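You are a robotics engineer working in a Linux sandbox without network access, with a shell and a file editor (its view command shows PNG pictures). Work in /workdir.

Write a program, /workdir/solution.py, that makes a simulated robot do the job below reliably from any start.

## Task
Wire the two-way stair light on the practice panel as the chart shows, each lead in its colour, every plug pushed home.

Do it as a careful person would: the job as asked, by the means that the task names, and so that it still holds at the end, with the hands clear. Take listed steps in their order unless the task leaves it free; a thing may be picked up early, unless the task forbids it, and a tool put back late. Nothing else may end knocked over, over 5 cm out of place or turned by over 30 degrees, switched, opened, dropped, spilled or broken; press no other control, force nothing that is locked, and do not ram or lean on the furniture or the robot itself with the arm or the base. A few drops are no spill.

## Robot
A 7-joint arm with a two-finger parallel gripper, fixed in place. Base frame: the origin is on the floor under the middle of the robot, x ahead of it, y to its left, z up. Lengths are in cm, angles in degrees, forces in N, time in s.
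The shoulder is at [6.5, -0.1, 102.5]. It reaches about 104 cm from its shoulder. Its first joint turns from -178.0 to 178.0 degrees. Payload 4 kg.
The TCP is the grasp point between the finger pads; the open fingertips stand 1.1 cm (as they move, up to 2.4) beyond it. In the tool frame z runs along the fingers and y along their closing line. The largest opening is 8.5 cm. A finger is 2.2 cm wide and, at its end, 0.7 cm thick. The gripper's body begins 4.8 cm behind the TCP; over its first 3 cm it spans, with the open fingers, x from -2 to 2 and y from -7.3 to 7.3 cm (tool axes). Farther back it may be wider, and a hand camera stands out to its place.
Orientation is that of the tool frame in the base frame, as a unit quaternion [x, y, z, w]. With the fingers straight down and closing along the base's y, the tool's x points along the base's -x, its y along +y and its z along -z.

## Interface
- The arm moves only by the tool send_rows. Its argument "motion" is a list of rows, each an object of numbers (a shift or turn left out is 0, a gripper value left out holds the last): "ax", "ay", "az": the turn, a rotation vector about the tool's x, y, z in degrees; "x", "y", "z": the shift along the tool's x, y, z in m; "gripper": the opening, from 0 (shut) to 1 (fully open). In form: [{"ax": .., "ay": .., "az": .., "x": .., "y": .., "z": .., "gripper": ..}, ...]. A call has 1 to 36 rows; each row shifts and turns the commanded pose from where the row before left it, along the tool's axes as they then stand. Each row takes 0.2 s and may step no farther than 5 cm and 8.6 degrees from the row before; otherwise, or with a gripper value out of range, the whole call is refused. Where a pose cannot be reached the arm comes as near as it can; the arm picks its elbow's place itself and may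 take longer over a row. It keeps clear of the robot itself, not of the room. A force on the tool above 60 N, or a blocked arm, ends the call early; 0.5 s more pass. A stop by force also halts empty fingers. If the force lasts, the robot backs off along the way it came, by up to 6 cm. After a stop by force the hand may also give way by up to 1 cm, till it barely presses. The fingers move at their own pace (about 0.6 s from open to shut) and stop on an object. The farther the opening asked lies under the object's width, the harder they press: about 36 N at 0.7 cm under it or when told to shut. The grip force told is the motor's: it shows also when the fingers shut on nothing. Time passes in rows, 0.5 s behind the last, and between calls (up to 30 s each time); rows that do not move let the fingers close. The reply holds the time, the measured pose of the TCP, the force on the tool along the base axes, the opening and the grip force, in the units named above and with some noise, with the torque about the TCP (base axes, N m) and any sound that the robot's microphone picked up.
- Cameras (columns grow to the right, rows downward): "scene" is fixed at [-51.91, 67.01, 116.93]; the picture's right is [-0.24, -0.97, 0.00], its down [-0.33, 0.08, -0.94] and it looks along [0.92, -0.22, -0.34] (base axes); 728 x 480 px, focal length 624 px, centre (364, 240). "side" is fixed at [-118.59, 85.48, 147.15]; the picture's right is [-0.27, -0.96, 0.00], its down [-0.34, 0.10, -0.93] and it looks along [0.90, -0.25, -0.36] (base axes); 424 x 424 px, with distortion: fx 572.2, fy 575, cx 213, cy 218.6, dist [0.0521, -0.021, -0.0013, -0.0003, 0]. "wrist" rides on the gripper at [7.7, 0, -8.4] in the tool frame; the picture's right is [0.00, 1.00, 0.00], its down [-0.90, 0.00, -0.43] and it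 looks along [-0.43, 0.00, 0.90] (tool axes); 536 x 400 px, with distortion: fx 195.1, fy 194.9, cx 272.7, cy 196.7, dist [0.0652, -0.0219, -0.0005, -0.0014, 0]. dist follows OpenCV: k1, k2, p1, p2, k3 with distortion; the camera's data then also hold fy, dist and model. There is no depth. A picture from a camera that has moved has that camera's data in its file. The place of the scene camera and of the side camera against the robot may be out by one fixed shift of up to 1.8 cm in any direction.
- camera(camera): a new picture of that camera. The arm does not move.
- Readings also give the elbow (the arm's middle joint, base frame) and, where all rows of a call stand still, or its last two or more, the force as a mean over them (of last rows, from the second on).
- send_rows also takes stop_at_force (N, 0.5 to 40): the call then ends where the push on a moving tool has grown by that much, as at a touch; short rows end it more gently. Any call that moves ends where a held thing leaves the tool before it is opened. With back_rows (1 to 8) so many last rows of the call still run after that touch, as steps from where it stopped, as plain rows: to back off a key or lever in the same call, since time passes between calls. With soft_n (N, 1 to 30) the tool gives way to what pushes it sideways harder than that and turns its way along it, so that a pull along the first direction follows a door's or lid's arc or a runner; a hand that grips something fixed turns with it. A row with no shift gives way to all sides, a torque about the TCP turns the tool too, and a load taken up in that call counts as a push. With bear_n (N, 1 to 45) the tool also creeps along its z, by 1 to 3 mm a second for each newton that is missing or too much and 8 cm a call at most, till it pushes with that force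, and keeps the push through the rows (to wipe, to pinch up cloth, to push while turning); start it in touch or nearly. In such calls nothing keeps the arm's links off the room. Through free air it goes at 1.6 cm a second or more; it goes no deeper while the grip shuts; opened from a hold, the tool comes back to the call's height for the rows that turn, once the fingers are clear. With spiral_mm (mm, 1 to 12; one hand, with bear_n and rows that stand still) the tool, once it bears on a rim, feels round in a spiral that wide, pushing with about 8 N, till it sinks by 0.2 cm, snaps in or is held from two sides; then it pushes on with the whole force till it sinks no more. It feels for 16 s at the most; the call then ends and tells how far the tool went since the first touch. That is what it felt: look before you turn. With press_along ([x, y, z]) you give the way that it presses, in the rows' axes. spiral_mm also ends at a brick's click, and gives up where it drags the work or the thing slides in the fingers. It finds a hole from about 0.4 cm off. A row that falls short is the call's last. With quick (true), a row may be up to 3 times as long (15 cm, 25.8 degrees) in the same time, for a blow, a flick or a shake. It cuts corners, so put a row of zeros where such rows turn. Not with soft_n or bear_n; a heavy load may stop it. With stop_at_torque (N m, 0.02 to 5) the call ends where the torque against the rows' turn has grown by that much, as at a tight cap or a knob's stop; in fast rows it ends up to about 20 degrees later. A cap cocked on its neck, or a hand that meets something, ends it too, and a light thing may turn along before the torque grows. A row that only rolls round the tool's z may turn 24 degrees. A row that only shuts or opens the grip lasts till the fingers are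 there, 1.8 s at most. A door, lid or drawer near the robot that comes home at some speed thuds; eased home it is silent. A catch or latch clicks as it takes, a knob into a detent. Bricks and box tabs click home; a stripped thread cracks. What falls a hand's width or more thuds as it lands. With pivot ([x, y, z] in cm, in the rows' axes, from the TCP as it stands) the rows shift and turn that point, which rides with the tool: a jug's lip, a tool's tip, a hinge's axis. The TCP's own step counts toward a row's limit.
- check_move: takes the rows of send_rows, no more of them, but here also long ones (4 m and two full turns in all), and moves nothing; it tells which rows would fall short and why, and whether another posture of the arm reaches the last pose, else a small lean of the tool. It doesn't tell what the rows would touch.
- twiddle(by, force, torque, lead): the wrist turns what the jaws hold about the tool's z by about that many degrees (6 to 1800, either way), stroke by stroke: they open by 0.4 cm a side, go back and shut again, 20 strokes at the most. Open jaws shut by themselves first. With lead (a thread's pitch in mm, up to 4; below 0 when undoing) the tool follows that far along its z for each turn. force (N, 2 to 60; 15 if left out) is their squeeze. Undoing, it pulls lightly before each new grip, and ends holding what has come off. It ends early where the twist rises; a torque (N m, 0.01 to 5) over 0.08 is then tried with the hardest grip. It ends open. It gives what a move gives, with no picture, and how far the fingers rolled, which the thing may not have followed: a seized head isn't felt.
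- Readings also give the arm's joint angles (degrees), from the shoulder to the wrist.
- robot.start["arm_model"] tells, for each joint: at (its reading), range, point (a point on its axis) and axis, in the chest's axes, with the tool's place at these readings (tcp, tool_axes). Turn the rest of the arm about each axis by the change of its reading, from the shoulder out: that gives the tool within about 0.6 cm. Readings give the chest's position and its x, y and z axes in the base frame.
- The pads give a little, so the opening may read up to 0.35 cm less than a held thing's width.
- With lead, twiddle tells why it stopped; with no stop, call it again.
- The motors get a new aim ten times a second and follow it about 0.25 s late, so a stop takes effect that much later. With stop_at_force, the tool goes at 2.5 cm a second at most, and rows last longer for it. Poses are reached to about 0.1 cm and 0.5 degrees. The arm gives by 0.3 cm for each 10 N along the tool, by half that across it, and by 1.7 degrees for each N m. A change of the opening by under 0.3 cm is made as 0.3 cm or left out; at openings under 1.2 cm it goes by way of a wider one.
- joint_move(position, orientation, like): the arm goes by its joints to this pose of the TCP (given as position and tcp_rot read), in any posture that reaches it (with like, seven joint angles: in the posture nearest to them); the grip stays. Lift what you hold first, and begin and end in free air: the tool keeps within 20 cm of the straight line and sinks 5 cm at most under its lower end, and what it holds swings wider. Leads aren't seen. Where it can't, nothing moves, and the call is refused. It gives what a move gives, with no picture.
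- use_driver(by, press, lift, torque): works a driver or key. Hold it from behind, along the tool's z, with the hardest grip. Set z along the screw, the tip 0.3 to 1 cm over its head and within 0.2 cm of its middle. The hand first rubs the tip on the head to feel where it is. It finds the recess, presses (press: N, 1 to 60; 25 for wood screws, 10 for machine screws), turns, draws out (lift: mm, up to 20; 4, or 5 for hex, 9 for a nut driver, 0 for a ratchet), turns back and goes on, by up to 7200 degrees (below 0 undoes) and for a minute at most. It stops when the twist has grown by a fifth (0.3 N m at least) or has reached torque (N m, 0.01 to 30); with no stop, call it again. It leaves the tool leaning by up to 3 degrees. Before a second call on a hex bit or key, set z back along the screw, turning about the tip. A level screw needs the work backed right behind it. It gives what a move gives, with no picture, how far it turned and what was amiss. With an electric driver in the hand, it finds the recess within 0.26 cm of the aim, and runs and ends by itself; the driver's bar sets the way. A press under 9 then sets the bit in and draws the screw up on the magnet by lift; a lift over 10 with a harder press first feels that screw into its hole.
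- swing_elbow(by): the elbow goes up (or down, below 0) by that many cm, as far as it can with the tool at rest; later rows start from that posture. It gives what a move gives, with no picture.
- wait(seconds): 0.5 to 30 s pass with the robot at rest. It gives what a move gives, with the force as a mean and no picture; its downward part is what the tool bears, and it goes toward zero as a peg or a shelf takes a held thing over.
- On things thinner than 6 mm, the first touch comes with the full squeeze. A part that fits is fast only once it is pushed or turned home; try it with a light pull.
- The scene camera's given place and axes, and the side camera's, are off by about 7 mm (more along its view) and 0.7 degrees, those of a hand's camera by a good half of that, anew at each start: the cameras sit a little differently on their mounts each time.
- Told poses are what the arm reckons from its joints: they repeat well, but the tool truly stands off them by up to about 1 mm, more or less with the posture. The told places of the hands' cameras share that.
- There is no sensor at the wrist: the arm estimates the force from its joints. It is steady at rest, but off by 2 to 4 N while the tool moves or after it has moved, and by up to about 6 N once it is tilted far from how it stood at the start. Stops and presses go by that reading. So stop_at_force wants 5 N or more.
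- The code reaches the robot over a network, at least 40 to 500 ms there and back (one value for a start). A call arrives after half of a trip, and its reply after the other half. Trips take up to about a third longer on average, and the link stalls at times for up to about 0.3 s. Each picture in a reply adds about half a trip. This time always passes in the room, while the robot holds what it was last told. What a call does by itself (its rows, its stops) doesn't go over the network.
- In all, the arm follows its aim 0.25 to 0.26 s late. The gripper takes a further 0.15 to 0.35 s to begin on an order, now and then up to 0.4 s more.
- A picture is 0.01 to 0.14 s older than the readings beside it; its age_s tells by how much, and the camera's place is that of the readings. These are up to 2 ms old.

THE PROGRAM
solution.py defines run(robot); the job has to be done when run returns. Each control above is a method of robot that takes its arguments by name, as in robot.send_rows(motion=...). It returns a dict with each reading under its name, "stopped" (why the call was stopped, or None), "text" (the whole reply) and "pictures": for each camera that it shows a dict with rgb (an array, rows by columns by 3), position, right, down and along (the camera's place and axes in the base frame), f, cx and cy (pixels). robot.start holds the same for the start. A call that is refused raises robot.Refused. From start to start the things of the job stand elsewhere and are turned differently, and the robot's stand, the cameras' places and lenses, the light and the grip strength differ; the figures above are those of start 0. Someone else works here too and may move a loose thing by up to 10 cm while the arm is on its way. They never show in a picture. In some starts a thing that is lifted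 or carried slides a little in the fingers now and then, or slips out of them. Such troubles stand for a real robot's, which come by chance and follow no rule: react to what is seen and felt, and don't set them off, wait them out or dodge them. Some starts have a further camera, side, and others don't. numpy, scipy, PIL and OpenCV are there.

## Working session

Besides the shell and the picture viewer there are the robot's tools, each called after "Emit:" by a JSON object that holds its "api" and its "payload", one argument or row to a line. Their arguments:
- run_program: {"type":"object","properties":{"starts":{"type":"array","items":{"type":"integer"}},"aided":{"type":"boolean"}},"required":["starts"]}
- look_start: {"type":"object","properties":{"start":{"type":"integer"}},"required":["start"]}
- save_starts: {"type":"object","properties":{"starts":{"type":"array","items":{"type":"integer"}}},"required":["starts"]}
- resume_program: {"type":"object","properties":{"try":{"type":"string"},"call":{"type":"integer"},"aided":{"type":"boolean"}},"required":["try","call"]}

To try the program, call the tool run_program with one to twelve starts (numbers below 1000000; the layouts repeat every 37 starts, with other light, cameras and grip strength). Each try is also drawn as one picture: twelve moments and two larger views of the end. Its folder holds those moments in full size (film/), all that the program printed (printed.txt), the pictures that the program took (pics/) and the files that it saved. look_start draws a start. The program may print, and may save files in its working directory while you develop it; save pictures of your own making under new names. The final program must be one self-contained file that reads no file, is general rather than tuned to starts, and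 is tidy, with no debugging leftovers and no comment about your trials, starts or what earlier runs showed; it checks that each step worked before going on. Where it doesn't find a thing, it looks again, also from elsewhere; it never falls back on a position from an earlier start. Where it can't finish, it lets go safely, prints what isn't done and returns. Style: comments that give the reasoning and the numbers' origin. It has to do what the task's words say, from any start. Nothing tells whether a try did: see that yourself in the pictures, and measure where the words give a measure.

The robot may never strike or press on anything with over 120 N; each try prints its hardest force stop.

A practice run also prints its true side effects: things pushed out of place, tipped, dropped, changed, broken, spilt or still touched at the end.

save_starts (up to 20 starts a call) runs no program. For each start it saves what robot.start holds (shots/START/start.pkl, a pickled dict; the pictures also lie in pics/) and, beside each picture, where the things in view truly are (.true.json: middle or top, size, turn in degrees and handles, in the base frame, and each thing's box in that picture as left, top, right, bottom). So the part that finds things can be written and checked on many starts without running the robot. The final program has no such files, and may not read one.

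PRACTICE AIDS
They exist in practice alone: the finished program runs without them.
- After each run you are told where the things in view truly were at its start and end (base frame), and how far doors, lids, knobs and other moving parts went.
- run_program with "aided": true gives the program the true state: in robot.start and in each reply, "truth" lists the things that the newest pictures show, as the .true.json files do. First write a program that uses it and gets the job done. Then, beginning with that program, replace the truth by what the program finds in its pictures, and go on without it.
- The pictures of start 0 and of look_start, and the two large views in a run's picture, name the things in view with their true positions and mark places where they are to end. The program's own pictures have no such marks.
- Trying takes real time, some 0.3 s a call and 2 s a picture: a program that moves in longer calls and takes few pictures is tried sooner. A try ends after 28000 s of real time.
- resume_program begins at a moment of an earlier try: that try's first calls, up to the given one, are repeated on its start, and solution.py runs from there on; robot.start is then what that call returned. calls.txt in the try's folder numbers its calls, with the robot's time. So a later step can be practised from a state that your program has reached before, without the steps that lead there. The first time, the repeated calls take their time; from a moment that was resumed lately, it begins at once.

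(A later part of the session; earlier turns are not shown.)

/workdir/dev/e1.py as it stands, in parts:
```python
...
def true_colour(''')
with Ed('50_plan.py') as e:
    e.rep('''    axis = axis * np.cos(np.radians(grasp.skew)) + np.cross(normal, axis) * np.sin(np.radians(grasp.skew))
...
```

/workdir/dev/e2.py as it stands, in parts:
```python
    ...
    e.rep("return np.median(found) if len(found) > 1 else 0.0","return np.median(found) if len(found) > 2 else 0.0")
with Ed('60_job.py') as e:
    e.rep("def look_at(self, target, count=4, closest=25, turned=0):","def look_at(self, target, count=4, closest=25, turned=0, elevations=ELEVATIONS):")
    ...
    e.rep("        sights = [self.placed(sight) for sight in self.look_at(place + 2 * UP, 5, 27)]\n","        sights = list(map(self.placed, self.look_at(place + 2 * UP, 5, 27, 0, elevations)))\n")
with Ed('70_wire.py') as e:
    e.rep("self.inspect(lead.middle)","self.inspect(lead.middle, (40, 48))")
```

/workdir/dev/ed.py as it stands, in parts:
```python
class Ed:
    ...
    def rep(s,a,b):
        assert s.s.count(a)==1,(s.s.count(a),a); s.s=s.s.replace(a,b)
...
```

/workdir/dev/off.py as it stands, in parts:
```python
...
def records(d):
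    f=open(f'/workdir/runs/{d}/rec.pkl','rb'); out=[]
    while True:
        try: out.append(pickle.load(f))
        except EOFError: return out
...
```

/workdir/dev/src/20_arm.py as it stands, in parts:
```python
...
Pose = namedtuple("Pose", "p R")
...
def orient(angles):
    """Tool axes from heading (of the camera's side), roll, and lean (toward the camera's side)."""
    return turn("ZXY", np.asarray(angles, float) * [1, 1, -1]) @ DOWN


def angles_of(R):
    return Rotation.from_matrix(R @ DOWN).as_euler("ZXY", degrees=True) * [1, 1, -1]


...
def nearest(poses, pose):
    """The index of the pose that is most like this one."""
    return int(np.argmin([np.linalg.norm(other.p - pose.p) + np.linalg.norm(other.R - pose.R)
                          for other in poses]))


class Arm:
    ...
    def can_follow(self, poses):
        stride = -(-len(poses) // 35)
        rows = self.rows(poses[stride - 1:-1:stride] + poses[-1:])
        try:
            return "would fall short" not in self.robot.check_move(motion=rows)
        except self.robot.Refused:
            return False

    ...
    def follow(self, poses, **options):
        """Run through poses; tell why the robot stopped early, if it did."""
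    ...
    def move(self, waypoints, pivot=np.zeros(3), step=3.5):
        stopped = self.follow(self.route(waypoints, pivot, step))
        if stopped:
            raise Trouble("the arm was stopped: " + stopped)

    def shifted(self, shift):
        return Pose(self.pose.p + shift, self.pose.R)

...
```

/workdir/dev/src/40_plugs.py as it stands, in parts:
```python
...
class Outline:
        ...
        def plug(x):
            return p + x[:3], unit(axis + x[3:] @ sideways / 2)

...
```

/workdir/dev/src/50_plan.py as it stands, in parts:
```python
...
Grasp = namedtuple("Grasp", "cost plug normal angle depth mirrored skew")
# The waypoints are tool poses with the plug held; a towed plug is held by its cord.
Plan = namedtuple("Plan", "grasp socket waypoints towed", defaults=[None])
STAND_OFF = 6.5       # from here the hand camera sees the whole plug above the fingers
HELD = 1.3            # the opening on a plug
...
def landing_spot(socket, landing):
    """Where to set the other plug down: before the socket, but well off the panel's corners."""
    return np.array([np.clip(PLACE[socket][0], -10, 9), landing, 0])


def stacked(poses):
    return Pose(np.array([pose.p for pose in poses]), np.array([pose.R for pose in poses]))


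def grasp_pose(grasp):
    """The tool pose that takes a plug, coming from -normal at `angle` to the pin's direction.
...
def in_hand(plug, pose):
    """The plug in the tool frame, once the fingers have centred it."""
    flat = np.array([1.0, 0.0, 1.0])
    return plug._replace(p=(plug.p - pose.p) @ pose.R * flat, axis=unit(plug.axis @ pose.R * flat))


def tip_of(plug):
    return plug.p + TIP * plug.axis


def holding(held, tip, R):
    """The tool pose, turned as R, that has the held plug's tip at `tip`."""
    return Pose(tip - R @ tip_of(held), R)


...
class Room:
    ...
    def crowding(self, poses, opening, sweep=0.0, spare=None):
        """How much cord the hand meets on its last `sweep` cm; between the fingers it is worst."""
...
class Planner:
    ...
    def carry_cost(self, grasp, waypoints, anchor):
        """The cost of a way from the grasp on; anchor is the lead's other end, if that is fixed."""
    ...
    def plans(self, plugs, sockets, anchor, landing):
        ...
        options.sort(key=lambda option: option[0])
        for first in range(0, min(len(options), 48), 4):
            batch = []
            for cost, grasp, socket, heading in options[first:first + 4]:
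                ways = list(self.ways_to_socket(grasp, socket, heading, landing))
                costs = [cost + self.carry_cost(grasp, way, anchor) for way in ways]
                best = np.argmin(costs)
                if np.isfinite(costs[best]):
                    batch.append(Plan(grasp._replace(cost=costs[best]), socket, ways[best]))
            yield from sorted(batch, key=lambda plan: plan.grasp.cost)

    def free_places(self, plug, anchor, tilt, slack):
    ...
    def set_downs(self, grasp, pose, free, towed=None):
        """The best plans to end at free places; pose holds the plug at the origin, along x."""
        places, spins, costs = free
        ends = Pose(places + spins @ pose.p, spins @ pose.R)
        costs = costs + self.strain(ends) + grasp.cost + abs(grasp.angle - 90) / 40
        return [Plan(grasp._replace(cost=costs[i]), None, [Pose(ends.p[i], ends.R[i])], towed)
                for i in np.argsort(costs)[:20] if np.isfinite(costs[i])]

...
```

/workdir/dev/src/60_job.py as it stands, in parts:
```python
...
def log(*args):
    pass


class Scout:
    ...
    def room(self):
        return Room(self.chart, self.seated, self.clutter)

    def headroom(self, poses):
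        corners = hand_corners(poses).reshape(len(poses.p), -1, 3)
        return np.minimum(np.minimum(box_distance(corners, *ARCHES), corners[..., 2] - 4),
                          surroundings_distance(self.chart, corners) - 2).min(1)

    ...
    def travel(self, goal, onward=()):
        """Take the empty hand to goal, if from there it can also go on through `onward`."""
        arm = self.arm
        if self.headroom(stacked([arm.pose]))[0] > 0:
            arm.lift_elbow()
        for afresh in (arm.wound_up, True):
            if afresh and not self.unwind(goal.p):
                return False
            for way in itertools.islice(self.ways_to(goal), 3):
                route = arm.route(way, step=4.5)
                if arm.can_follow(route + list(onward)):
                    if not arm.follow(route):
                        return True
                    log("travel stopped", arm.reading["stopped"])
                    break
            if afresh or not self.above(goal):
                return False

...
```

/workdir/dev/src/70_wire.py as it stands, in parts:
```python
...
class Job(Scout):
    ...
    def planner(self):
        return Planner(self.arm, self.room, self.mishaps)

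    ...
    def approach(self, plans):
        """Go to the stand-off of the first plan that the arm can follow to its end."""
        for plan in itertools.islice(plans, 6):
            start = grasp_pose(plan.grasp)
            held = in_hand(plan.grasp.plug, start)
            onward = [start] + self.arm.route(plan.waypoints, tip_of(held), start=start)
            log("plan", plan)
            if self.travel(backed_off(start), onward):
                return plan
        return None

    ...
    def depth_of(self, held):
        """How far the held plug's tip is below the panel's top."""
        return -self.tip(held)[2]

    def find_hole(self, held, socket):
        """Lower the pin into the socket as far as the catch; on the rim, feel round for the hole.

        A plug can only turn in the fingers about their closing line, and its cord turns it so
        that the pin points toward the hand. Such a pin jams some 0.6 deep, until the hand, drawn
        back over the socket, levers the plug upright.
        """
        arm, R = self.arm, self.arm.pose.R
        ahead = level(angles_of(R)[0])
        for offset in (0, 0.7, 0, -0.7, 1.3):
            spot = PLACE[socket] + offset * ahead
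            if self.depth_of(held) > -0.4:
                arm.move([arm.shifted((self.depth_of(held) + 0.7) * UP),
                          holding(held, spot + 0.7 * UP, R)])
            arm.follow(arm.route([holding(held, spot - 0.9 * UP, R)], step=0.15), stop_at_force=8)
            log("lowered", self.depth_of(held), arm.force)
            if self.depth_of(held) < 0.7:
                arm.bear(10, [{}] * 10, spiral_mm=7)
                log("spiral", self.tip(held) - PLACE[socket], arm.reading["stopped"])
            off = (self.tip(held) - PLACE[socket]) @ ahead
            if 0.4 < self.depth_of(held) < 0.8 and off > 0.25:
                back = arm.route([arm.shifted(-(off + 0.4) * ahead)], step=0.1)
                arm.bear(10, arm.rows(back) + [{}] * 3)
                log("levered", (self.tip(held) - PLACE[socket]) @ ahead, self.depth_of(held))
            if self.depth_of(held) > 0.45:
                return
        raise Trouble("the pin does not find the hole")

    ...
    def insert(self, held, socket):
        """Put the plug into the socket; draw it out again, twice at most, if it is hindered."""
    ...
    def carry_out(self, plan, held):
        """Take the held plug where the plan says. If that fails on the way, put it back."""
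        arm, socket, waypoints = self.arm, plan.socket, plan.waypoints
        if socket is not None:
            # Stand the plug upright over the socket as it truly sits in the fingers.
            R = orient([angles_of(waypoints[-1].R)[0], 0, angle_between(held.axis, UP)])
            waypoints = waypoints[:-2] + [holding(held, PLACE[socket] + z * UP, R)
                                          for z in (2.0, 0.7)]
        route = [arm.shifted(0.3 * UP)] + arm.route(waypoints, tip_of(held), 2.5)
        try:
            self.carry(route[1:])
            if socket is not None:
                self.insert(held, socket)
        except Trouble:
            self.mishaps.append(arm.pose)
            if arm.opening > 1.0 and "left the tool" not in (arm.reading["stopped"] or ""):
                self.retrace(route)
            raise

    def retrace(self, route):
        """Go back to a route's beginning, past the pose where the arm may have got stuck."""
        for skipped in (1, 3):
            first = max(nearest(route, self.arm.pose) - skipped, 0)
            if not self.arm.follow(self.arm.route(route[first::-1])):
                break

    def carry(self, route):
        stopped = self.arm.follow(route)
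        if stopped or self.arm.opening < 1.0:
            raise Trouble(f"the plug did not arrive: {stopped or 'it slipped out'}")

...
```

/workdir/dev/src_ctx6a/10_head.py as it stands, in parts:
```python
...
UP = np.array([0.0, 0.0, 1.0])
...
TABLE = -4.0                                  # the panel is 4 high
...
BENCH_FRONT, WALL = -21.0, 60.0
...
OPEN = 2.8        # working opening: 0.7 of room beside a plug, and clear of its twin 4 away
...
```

```bash
cd /workdir; cat > dev/chk.py <<'EOF'
from off import *
import re
for run,ids in (('021_start9',range(659,667)),('021_start13',range(656,666)),('021_start7',list(range(538,546))+[646,647,648,651]),('021_start6',(490,491,495)),('021_start26',(106,107,112))):
    R=records(run); print(run)
    for i in ids:
        n,k,r=R[i]
        if n=='camera': continue
        t=r['text'].split('\n'); 
        print(i,n[:5],len(k.get('motion',[])),r.get('position'),[round(v) for v in r.get('joint angles',[])],'el',r.get('elbow'),'|',' '.join(l for l in t if not re.match('t:|posit|tcp_|contact|mean|moment|grip_|joint a|elbow|chest|joints allow',l))[:170])
EOF
cd dev; python chk.py
```

```text
021_start9
659 send_ 10 [54.04, 7.67, 83.03] [11, 49, -3, 76, 9, 73, 16] el [37.19, 5.71, 130.12] | 
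661 send_ 3 [52.68, 6.79, 78.08] [11, 51, -3, 81, 9, 65, 16] el [38.39, 5.47, 128.83] | 
662 send_ 3 [52.28, 6.58, 76.74] [11, 52, -2, 82, 9, 63, 15] el [38.81, 5.7, 128.21] | 
663 send_ 1 [52.28, 6.62, 76.78] [11, 52, -2, 83, 10, 62, 15] el [38.71, 5.8, 128.29] | 
664 send_ 26 [32.64, 33.89, 82.67] [109, 62, 20, 120, 74, 55, -176] el [-5.61, 35.2, 122.39] | 
665 send_ 13 [32.55, 33.9, 82.58] [109, 62, 20, 120, 74, 55, -176] el [-5.61, 35.2, 122.39] | 
666 send_ 10 [32.55, 33.9, 82.58] [109, 62, 20, 120, 74, 55, -176] el [-5.61, 35.2, 122.39] | out of reach, approached as far as the arm can: row 1, 2, 3, 4, 5, 6, 7, 8, 9, 10 (row 1: the arm would meet the robot's body; short by 0.0 cm and 0.0 degrees)
021_start13
656 check 20 None [] el None | every row is in reach
657 send_ 15 [55.0, 20.94, 82.66] [31, 56, -8, 66, 25, 80, 37] el [36.1, 17.2, 126.3] | 
659 send_ 3 [54.89, 18.74, 78.09] [29, 58, -7, 70, 26, 73, 36] el [37.41, 16.69, 125.01] | 
660 send_ 3 [54.8, 18.1, 76.81] [28, 58, -7, 72, 26, 70, 35] el [37.69, 16.41, 124.8] | 
661 send_ 1 [54.71, 18.11, 76.83] [28, 58, -7, 72, 26, 70, 35] el [37.7, 16.29, 124.78] | 
662 send_ 30 [25.75, 47.05, 83.07] [72, 63, -39, 122, 111, 96, -166] el [18.28, 35.21, 121.89] | 
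663 send_ 13 [25.72, 47.05, 83.06] [72, 63, -39, 122, 111, 96, -166] el [18.28, 35.21, 121.89] | stopped in row 5: the force on the tool changed by as much as was asked; the commanded pose now lies on the row's line, as far along as the tool got
664 send_ 10 [25.41, 47.12, 82.5] [73, 65, -38, 121, 110, 97, -167] el [17.49, 36.0, 120.89] | the tool went since the first touch: [-0.34, 0.02, -0.59] stopped in row 10: it sank and bears again, or is held from two sides; the commanded pose is now the measured on
665 send_ 11 [25.62, 47.09, 82.47] [73, 65, -38, 121, 111, 97, -167] el [17.61, 35.99, 120.9] | stopped in row 5: the force on the tool changed by as much as was asked; the commanded pose now lies on the row's line, as far along as the tool got
021_start7
538 send_ 33 [33.21, 22.68, 82.98] [31, 30, 8, 119, -31, 43, -44] el [24.2, 10.21, 138.99] | 
540 send_ 3 [32.04, 23.84, 78.22] [30, 36, 4, 121, -36, 34, -40] el [27.49, 12.01, 136.59] | 
541 send_ 3 [31.75, 24.21, 76.8] [30, 38, 2, 122, -38, 32, -38] el [28.8, 12.31, 135.6] | 
542 send_ 1 [31.74, 24.22, 76.8] [30, 38, 2, 122, -38, 32, -38] el [28.8, 12.31, 135.6] | 
543 send_ 32 [32.54, 33.96, 82.5] [108, 61, 19, 120, 74, 55, -175] el [-5.1, 35.31, 122.59] | 
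544 send_ 11 [32.54, 33.93, 82.18] [109, 62, 20, 120, 73, 54, -175] el [-5.7, 35.31, 122.1] | 
545 send_ 10 [32.54, 33.91, 82.07] [109, 62, 20, 120, 73, 54, -175] el [-5.71, 35.4, 121.99] | out of reach, approached as far as the arm can: row 1, 2, 3, 4, 5, 6, 7, 8, 9, 10 (row 1: the arm would meet the robot's body; short by 0.0 cm and 0.0 degrees)
646 send_ 24 [39.78, 18.47, 82.53] [-15, 43, -17, 115, -43, 47, 76] el [33.69, -7.8, 133.17] | 
648 send_ 2 [38.8, 21.57, 79.01] [-12, 48, -19, 118, -49, 38, 81] el [36.42, -7.19, 130.7] | 
651 send_ 22 [32.91, 33.57, 84.89] [114, 42, 51, 131, 63, 9, -133] el [-5.0, 26.21, 133.52] | out of reach, approached as far as the arm can: row 21 (row 21: the arm would meet the robot's body; short by 0.2 cm and 6.0 degrees)
021_start6
490 send_ 15 [40.98, 2.44, 83.6] [-108, -48, -110, 127, -36, 29, 27] el [14.29, 30.79, 129.98] | 
495 send_ 20 [47.08, -13.5, 84.77] [-175, -76, -85, 125, -95, 117, 146] el [46.69, 4.5, 112.38] | out of reach, approached as far as the arm can: row 17 (row 17: joint 1, 6 at its end (1 is at the shoulder); short by 0.2 cm and 6.0 degrees)
021_start26
106 check 23 None [] el None | every row is in reach
107 send_ 20 [29.62, 27.94, 82.33] [149, -63, 112, 131, 41, 21, -5] el [38.7, -17.71, 122.2] | 
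112 send_ 26 [31.01, 36.33, 87.89] [175, -51, 96, 124, 75, 49, -88] el [38.51, -1.42, 129.19] | out of reach, approached as far as the arm can: row 13 (row 13: joint 1 at its end (1 is at the shoulder); short by 0.7 cm and 4.0 degrees)
```

```bash
cd /workdir/dev; cp -r src src_run021; cat > e3.py <<'EOF'
from ed import Ed
with Ed('60_job.py') as e:
    e.rep('''                if arm.can_follow(route + list(onward)):
                    if not arm.follow(route):
                        return True
                    log("travel stopped", arm.reading["stopped"])
                    break
''','''                if arm.can_follow(route + onward):
                    if arm.follow(route):
                        log("travel stopped", arm.reading["stopped"])
                        break
                    # The arm picks its posture as it goes, so the way on is checked once more.
                    if not onward or ((afresh or not arm.wound_up) and arm.can_follow(onward)):
                        return True
                    log("recheck failed", arm.wound_up)
                    break
''')
    e.rep('''        arm = self.arm
        if self.headroom(stacked([arm.pose]))[0] > 0:''','''        arm, onward = self.arm, list(onward)
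        if self.headroom(stacked([arm.pose]))[0] > 0:''')
with Ed('50_plan.py') as e:
    e.rep('''# The waypoints are tool poses with the plug held; a towed plug is held by its cord.
Plan = namedtuple("Plan", "grasp socket waypoints towed", defaults=[None])
''','''# The waypoints are tool poses with the plug held; a towed plug is held by its cord.
Plan = namedtuple("Plan", "grasp socket waypoints landing towed", defaults=[None, None])
''')
    e.rep('''                    batch.append(Plan(grasp._replace(cost=costs[best]), socket, ways[best]))
            yield from sorted(batch, key=lambda plan: plan.grasp.cost)
''','''                    priced = grasp._replace(cost=costs[best])
                    batch.append(Plan(priced, socket, ways[best], landing))
            yield from sorted(batch, key=lambda plan: plan.grasp.cost)

    def way_out(self, plan):
        """A route up to the socket from a place to leave a plug that will not go in, or None.

        Put back near the bench's edge, a lead swings its other plug over it and follows. So that
        plug stays where it has landed, and this one is left 9 cm beside it.
        """
        if plan.landing is None or plan.grasp.plug.p[1] > BENCH_FRONT + 13:
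            return None
        held, hover = in_hand(plan.grasp.plug, grasp_pose(plan.grasp)), plan.waypoints[-2]
        x, options = landing_spot(plan.socket, plan.landing)[0], []
        for side, lean in itertools.product((-9, 9), (plan.grasp.angle, 20)):
            R = orient([angles_of(hover.R)[0], 0, lean])
            over, down = (holding(held, np.array([x + side, -11.5, z]), R) for z in (3, TABLE + 0.5))
            cost = (self.carry_cost(plan.grasp, plan.waypoints[:-1] + [over, down], None)
                    + self.room.crowding(stacked([down]), OPEN, STAND_OFF, plan.grasp.plug)[0])
            options.append((cost, [down] + self.arm.route([over, hover], start=down)))
        cost, route = min(options, key=lambda option: option[0])
        return route if np.isfinite(cost) else None
''')
    e.rep("[Pose(ends.p[i], ends.R[i])], towed)","[Pose(ends.p[i], ends.R[i])],\n                     towed=towed)")
with Ed('70_wire.py') as e:
    e.rep('''            onward = [start] + self.arm.route(plan.waypoints, tip_of(held), start=start)
''','''            # A hard push has the arm aim some 4 cm below the last waypoint.
            last = plan.waypoints[-1]
            push = [Pose(last.p - 4 * UP, last.R)] if plan.socket else []
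            onward = [start] + self.arm.route(plan.waypoints + push, tip_of(held), start=start)
''')
    e.rep('''                arm.move([arm.shifted((self.depth_of(held) + 0.7) * UP),
                          holding(held, spot + 0.7 * UP, R)])
''','''                # A cocked pin sticks in the hole's mouth, and takes a firm pull.
                arm.follow(arm.route([arm.shifted((self.depth_of(held) + 1.5) * UP)]))
                arm.move([holding(held, spot + z * UP, R) for z in (1.5, 0.7)])
''')
    e.rep('''        try:
            self.carry(route[1:])
            if socket is not None:
                self.insert(held, socket)
        except Trouble:
            self.mishaps.append(arm.pose)
            if arm.opening > 1.0 and "left the tool" not in (arm.reading["stopped"] or ""):
                self.retrace(route)
            raise
''','''        arrived = False
        try:
            self.carry(route[1:])
            arrived = True
            if socket is not None:
                self.insert(held, socket)
        except Trouble:
            if arm.opening > 1.0 and "left the tool" not in (arm.reading["stopped"] or ""):
                failed_at = arm.pose
                self.retrace((self.planner.way_out(plan) if arrived else None) or route)
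                self.mishaps.append(failed_at)
            raise
''')
    e.rep('''        """Go back to a route's beginning, past the pose where the arm may have got stuck."""
        for skipped in (1, 3):
            first = max(nearest(route, self.arm.pose) - skipped, 0)
''','''        """Go back to a route's beginning, if need be past poses where the arm gets stuck."""
        for skipped in (0, 1, 3):
            first = max(nearest(route, self.arm.pose) - skipped, 0)
''')
EOF
python e3.py; awk 'length>100{print FILENAME": "FNR": "$0}' src/*.py; sed -n '/def carry_out/,/def let_go/p' src/70_wire.py
```

```text
src/50_plan.py: 323:             over, down = (holding(held, np.array([x + side, -11.5, z]), R) for z in (3, TABLE + 0.5))
    def carry_out(self, plan, held):
        """Take the held plug where the plan says. If that fails on the way, put it back."""
        arm, socket, waypoints = self.arm, plan.socket, plan.waypoints
        if socket is not None:
            # Stand the plug upright over the socket as it truly sits in the fingers.
            R = orient([angles_of(waypoints[-1].R)[0], 0, angle_between(held.axis, UP)])
            waypoints = waypoints[:-2] + [holding(held, PLACE[socket] + z * UP, R)
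                                          for z in (2.0, 0.7)]
        route = [arm.shifted(0.3 * UP)] + arm.route(waypoints, tip_of(held), 2.5)
        arrived = False
        try:
            self.carry(route[1:])
            arrived = True
            if socket is not None:
                self.insert(held, socket)
        except Trouble:
            if arm.opening > 1.0 and "left the tool" not in (arm.reading["stopped"] or ""):
                failed_at = arm.pose
                self.retrace((self.planner.way_out(plan) if arrived else None) or route)
                self.mishaps.append(failed_at)
            raise

    def retrace(self, route):
        """Go back to a route's beginning, if need be past poses where the arm gets stuck."""
        for skipped in (0, 1, 3):
            first = max(nearest(route, self.arm.pose) - skipped, 0)
            if not self.arm.follow(self.arm.route(route[first::-1])):
                break

    def carry(self, route):
        stopped = self.arm.follow(route)
        if stopped or self.arm.opening < 1.0:
            raise Trouble(f"the plug did not arrive: {stopped or 'it slipped out'}")

    def let_go(self):
```

```bash
cd /workdir; ls; wc -l dev/src/*; cat dev/src/10_head.py dev/src/20_arm.py
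```

```text
__pycache__
build.sh
dev
final.sh
lg.sh
mo.py
mont.py
pics
push.sh
runs
shots
solution.py
start0
v
  109 dev/src/10_head.py
  221 dev/src/20_arm.py
  201 dev/src/30_view.py
  372 dev/src/40_plugs.py
  415 dev/src/50_plan.py
  208 dev/src/60_job.py
  437 dev/src/70_wire.py
 1963 total
"""Wire the two-way stair light on the practice panel.

Lengths are in cm, angles in degrees. Once the panel is found, everything is reckoned in the
panel's frame: origin in socket 1 of switch A, x to the right, y to the back, z up.
"""
import itertools
from collections import namedtuple

import cv2
import numpy as np
from scipy.optimize import least_squares
from scipy.sparse.csgraph import dijkstra
from scipy.spatial import cKDTree
from scipy.spatial.transform import Rotation

UP = np.array([0.0, 0.0, 1.0])

# ---------------------------------------------------------------- the equipment
# All sizes were measured in calibrated pictures of the hand camera.
# Sockets: (column, row, colour); columns are 7.4 apart, rows 4.2.
SOCKETS = {
    "supply L": (0, 0, "red"), "fuse IN": (1, 0, "red"), "switch A C": (2, 0, "red"),
    "switch B C": (3, 0, "red"), "lamp L": (4, 0, "red"),
    "supply N": (0, 1, "black"), "fuse OUT": (1, 1, "red"), "switch A 1": (2, 1, "yellow"),
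    "switch B 1": (3, 1, "yellow"), "lamp N": (4, 1, "black"),
    "supply E": (0, 2, "green"), "switch A 2": (2, 2, "yellow"),
    "switch B 2": (3, 2, "yellow"), "lamp E": (4, 2, "green"),
}
STEPS = np.array([(column - 2, 1 - row, 0) for column, row, _ in SOCKETS.values()], float)
GRID = STEPS * [7.4, 4.2, 0]
GRID_COLOURS = np.array([colour for _, _, colour in SOCKETS.values()])
PLACE = dict(zip(SOCKETS, GRID))
COLOURS = ("red", "yellow", "green", "black")
DISC = 1.05                                   # radius of a socket's coloured disc
TABLE = -4.0                                  # the panel is 4 high
PANEL = np.array([[-19.3, -6.95, TABLE], [17.4, 12.8, 0.0]])
# The panel is screwed to the middle of a bench 120 wide, with a wall at its right end.
BENCH_FRONT, WALL = -21.0, 60.0
# Fuse, two toggles and lamp, as spheres (x, y, z, radius).
FITTINGS = np.array([
    [-9.6, 8.4, 0.3, 1.5], [-7.2, 8.4, 0.3, 1.5], [-1.0, 8.1, 1.0, 1.3], [6.4, 8.1, 1.0, 1.3],
    [13.8, 8.2, -0.6, 2.2], [13.8, 8.2, 2.0, 1.3], [13.8, 8.2, 3.8, 1.5]])
# The chart is an A3 sheet that leans back; its drawing repeats the socket grid a little larger.
CHART_SIZE, CHART_LEAN = (42.2, 30.1), 30.5
CHART_DOTS = STEPS[:, :2] * [8.02, 4.68] + [1.0, 10.8]

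# A plug along its axis, from its middle: pin tip, front and rear of the body, end of the sleeve.
TIP, FRONT, REAR, SLEEVE = 2.8, 1.2, -1.8, -2.8
BODY_R, CORD_R = 0.71, 0.2                    # the body is a hexagon, 1.3 across its flats
LYING = 0.67                                  # height of a lying plug's axis

OPEN = 2.8        # working opening: 0.7 of room beside a plug, and clear of its twin 4 away
FINGER_END, FINGER_HALF = 2.4, 1.1            # nearly shut fingers, from the robot's data


def unit(v):
    return v / np.linalg.norm(v, axis=-1, keepdims=True)


def level(heading):
    """The horizontal direction with this heading."""
    return np.array([np.cos(np.radians(heading)), np.sin(np.radians(heading)), 0.0])


def heading_of(v):
    return np.degrees(np.arctan2(v[1], v[0]))


def wrap(angle):
    return (angle + 180) % 360 - 180


def turn(axes, angles):
    return Rotation.from_euler(axes, angles, degrees=True).as_matrix()


def angle_between(a, b):
    return np.degrees(np.arccos(np.clip(np.sum(a * b, -1), -1, 1)))


def hand_boxes(opening):
    """The hand as boxes (low and high corner) in the tool frame, from its outline in pictures."""
    h = opening / 2
    paired = [(1.1, h, h + 0.7, 1.4, FINGER_END), (1.1, h, h + 1.35, -1.8, 1.4),
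              (1.4, h, h + 3.1, -3.3, -1.8), (1.95, h - 0.2, h + 4.0, -5.0, -3.3)]
    boxes = [[(-x, y0, z0), (x, y1, z1)] for x, a, b, z0, z1 in paired
             for y0, y1 in ((a, b), (-b, -a))]
    boxes += [[(-1.95, -6.5, -8.6), (1.95, 6.5, -5.0)],        # knuckles
              [(-1.4, -4.3, -10.5), (1.4, 4.3, -8.6)],         # palm
              [(-5.5, -1.7, -12.4), (-3.0, 1.7, -8.5)],        # connector
              [(-3.8, -3.8, -24.0), (3.8, 3.8, -10.4)],        # motor and flange
              [(3.7, -1.3, -13.0), (9.9, 1.3, -8.5)],          # hand camera
              [(3.5, -4.8, -17.0), (7.9, 4.8, -14.0)],         # the arm's own camera
              [(-5.5, -5.5, -35.5), (5.5, 5.5, -24.0)]]        # wrist
    return np.array(boxes)


def box_corners(boxes):
    pick = np.array(list(itertools.product((0, 1), repeat=3)))
    return boxes[:, pick, np.arange(3)]


def box_distance(points, low, high):
    """Signed distance of points from a box."""
    beyond = np.maximum(low - points, points - high)
    outside = np.maximum(beyond, 0)
    return np.sqrt(np.sum(outside * outside, -1)) + np.minimum(beyond.max(-1), 0)


# ---------------------------------------------------------------- the arm
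Pose = namedtuple("Pose", "p R")
DOWN = np.diag([1.0, -1.0, -1.0])             # fingers down, camera toward heading 0
CAMERA = np.array([7.7, 0.0, -8.4])           # in the tool frame
# Shoulder, link lengths and joint ranges, from the robot's arm model.
SHOULDER = np.array([6.0, 0.0, 102.5])
UPPER_ARM, FOREARM, HAND = 42.1, 31.45, 30.95
LIMITS = np.array([175.0, 126.0, 175.0, 145.0, 175.0, 117.0, 175.0])


class Trouble(Exception):
    """A step did not come out as planned."""


def orient(angles):
    """Tool axes from heading (of the camera's side), roll, and lean (toward the camera's side)."""
    return turn("ZXY", np.asarray(angles, float) * [1, 1, -1]) @ DOWN


def angles_of(R):
    return Rotation.from_matrix(R @ DOWN).as_euler("ZXY", degrees=True) * [1, 1, -1]


def postures(p, R):
    """Best joint angles for tool poses (base frame) and their margin to the joints' ends.

    The joints' small offsets are left out, which costs a degree or two; the robot's own
    check_move has the last word.
    """
    swing = np.radians(np.arange(-60, 61, 15))[:, None, None]
    reach = p - HAND * R[..., 2] - SHOULDER
    length = np.linalg.norm(reach, axis=-1, keepdims=True)
    along = reach / length
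    over = unit(UP - along * along[:, 2:] + 1e-9)
    near = (UPPER_ARM ** 2 - FOREARM ** 2 + length ** 2) / (2 * length)
    out = np.sqrt(np.maximum(UPPER_ARM ** 2 - near ** 2, 1e-4))
    elbow = near * along + out * (np.cos(swing) * over + np.sin(swing) * np.cross(along, over))
    upper, fore = unit(elbow), unit(reach - elbow)
    hinge = unit(np.cross(upper, fore))
    q1 = np.arctan2(upper[..., 1], upper[..., 0])
    side = np.stack([-np.sin(q1), np.cos(q1), 0 * q1], -1)

    def about(a, b, axis):
        return np.arctan2(np.sum(np.cross(a, b) * axis, -1), np.sum(a * b, -1))

    options = []
    for flip in (1, -1):
        wrist = flip * unit(np.cross(fore, R[..., 2]) + 1e-9)
        options.append(np.degrees(np.stack([
            q1, np.arccos(upper[..., 2]), -about(side, hinge, upper), about(upper, fore, hinge),
            -about(hinge, wrist, fore), about(fore, R[..., 2], wrist),
            -about(wrist, -R[..., 1], R[..., 2])], -1)))
    q = np.concatenate(options)
    margin = np.minimum((LIMITS - abs(q)).min(-1), q[..., 3] - 10)
    margin = np.where(np.tile(elbow[..., 2], (2, 1)) > -2, margin, -90)
    comfort = np.minimum(margin, 20) - 3 * abs(np.tile(swing[:, 0], (2, 1))) - 0.02 * abs(q[..., 4])
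    best = comfort.argmax(0), np.arange(len(p))
    return q[best], margin[best]


def nearest(poses, pose):
    """The index of the pose that is most like this one."""
    return int(np.argmin([np.linalg.norm(other.p - pose.p) + np.linalg.norm(other.R - pose.R)
                          for other in poses]))


class Arm:
    """Moves the tool in the work frame. Every move is reckoned from the pose last measured."""

    def __init__(self, robot):
        self.robot = robot
        self.origin, self.axes = np.zeros(3), np.eye(3)
        self.reading = robot.start
        self.heard = ""
        self.reset_heading()

    def set_frame(self, origin, heading):
        self.origin, self.axes = origin, turn("Z", heading)
        self.reset_heading()

    def to_base(self, p, R):
        return self.origin + p @ self.axes.T, self.axes @ R

    @property
    def pose(self):
        R = Rotation.from_quat(self.reading["tcp_rot"]).as_matrix()
        return Pose((self.reading["position"] - self.origin) @ self.axes, self.axes.T @ R)

    @property
    def force(self):
        return self.reading["contact_force"] @ self.axes

    @property
    def opening(self):
        return self.reading["grip_width"]

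    @property
    def shoulder(self):
        return (SHOULDER - self.origin) @ self.axes

    def reset_heading(self):
        self.heading = self.unwound(angles_of(self.pose.R)[0], self.pose.p)

    def unwound(self, heading, p):
        """The last joint's two ends meet where the camera faces the robot: count from opposite."""
        outward = heading_of(p - self.shoulder)
        return outward + wrap(heading - outward)

    def margin(self, p, R):
        """How far (degrees) the joints stay from their ends at these poses."""
        return postures(*self.to_base(np.reshape(p, (-1, 3)), np.reshape(R, (-1, 3, 3))))[1]

    def route(self, waypoints, pivot=np.zeros(3), step=3.5, start=None):
        """Poses, a row apart, that take the tool's point `pivot` straight through waypoints."""
        here = self.pose if start is None else start
        a = angles_of(here.R)
        a[0] = (self.heading + wrap(a[0] - self.heading) if start is None
                else self.unwound(a[0], here.p))
        at, poses = here.p + here.R @ pivot, []
        for p, R in waypoints:
            b, to = angles_of(R), p + R @ pivot
            small_turn = a[0] + wrap(b[0] - a[0])
            b[0] = small_turn if abs(small_turn - a[0]) < 20 else self.unwound(b[0], p)
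            turning = np.hypot(abs(b[0] - a[0]) + abs(b[1] - a[1]), b[2] - a[2])
            swept = np.linalg.norm(to - at) + np.radians(turning) * np.linalg.norm(pivot)
            n = int(np.ceil(max(swept / step, turning / 7.5, 1e-6)))
            share = np.arange(1, n + 1)[:, None] / n
            poses += [Pose(q - S @ pivot, S)
                      for q, S in zip(at + share * (to - at), orient(a + share * (b - a)))]
            a, at = b, to
        return poses

    def rows(self, poses):
        rows = []
        for a, b in zip([self.pose] + poses, poses):
            shift = a.R.T @ (b.p - a.p) / 100
            spin = Rotation.from_matrix(a.R.T @ b.R).as_rotvec(degrees=True)
            rows.append(dict(zip(("x", "y", "z", "ax", "ay", "az"), map(float, (*shift, *spin)))))
        return rows

    def can_follow(self, poses):
        stride = -(-len(poses) // 35)
        rows = self.rows(poses[stride - 1:-1:stride] + poses[-1:])
        try:
            return "would fall short" not in self.robot.check_move(motion=rows)
        except self.robot.Refused:
            return False

    def note(self, reply):
        self.reading = reply
        self.heard += "".join(line for line in reply["text"].splitlines() if "heard" in line)

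    def follow(self, poses, **options):
        """Run through poses; tell why the robot stopped early, if it did."""
        for first in range(0, len(poses), 36):
            part = poses[first:first + 36]
            self.note(self.robot.send_rows(motion=self.rows(part), **options))
            last = nearest(part, self.pose)
            for pose in part[:last] + [self.pose]:
                self.heading += wrap(angles_of(pose.R)[0] - self.heading)
            if self.reading["stopped"]:
                return self.reading["stopped"]
            if np.linalg.norm(self.pose.p - part[-1].p) > 0.8:
                return "it fell short"
        return None

    def move(self, waypoints, pivot=np.zeros(3), step=3.5):
        stopped = self.follow(self.route(waypoints, pivot, step))
        if stopped:
            raise Trouble("the arm was stopped: " + stopped)

    def shifted(self, shift):
        return Pose(self.pose.p + shift, self.pose.R)

    def lean(self, shift):
        """Shift the arm's aim slowly; against something firm that changes only the force."""
        self.follow(self.route([self.shifted(shift)], step=0.2))

    def grip(self, opening):
        self.note(self.robot.send_rows(motion=[{"gripper": opening / 8.5}]))

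    def bear(self, force, rows, **options):
        """Keep pressing straight down through the rows."""
        self.note(self.robot.send_rows(motion=rows, bear_n=force, **options,
                                       press_along=(-UP @ self.pose.R).tolist()))

    def lift_elbow(self):
        """Left to itself the elbow droops sideways, toward the room and the joints' ends."""
        p, R = self.to_base(*self.pose)
        reach = p - HAND * R[:, 2] - SHOULDER
        arm = self.reading["elbow"] - SHOULDER
        along = unit(reach) * (arm @ unit(reach))
        highest = along[2] + np.linalg.norm(arm - along) * np.linalg.norm(unit(reach)[:2])
        if highest - arm[2] > 5:
            self.note(self.robot.swing_elbow(by=float(min(highest - arm[2] - 1, 25))))

    @property
    def wound_up(self):
        joints = self.reading["joint angles"]
        return joints[1] < 0 or abs(joints[2]) > 110 or abs(joints[4]) > 150

    def change_posture(self, pose):
        """Go by the joints to a pose in free air, into the posture with most room to move on."""
        p, R = self.to_base(*pose)
        like = postures(p[None], R[None])[0][0]
        try:
            self.note(self.robot.joint_move(
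                position=p.tolist(), orientation=Rotation.from_matrix(R).as_quat().tolist(),
                like=like.tolist()))
        except self.robot.Refused:
            return False
        self.reset_heading()
        return not self.reading["stopped"]

    def looking(self, target, heading, elevation, distance):
        """The pose whose camera sees target a little above the fingers in its picture."""
        R = orient([heading, 0, 100 - elevation])
        back = UP * np.sin(np.radians(elevation)) - level(heading) * np.cos(np.radians(elevation))
        return Pose(target + distance * back - R @ CAMERA, R)
```

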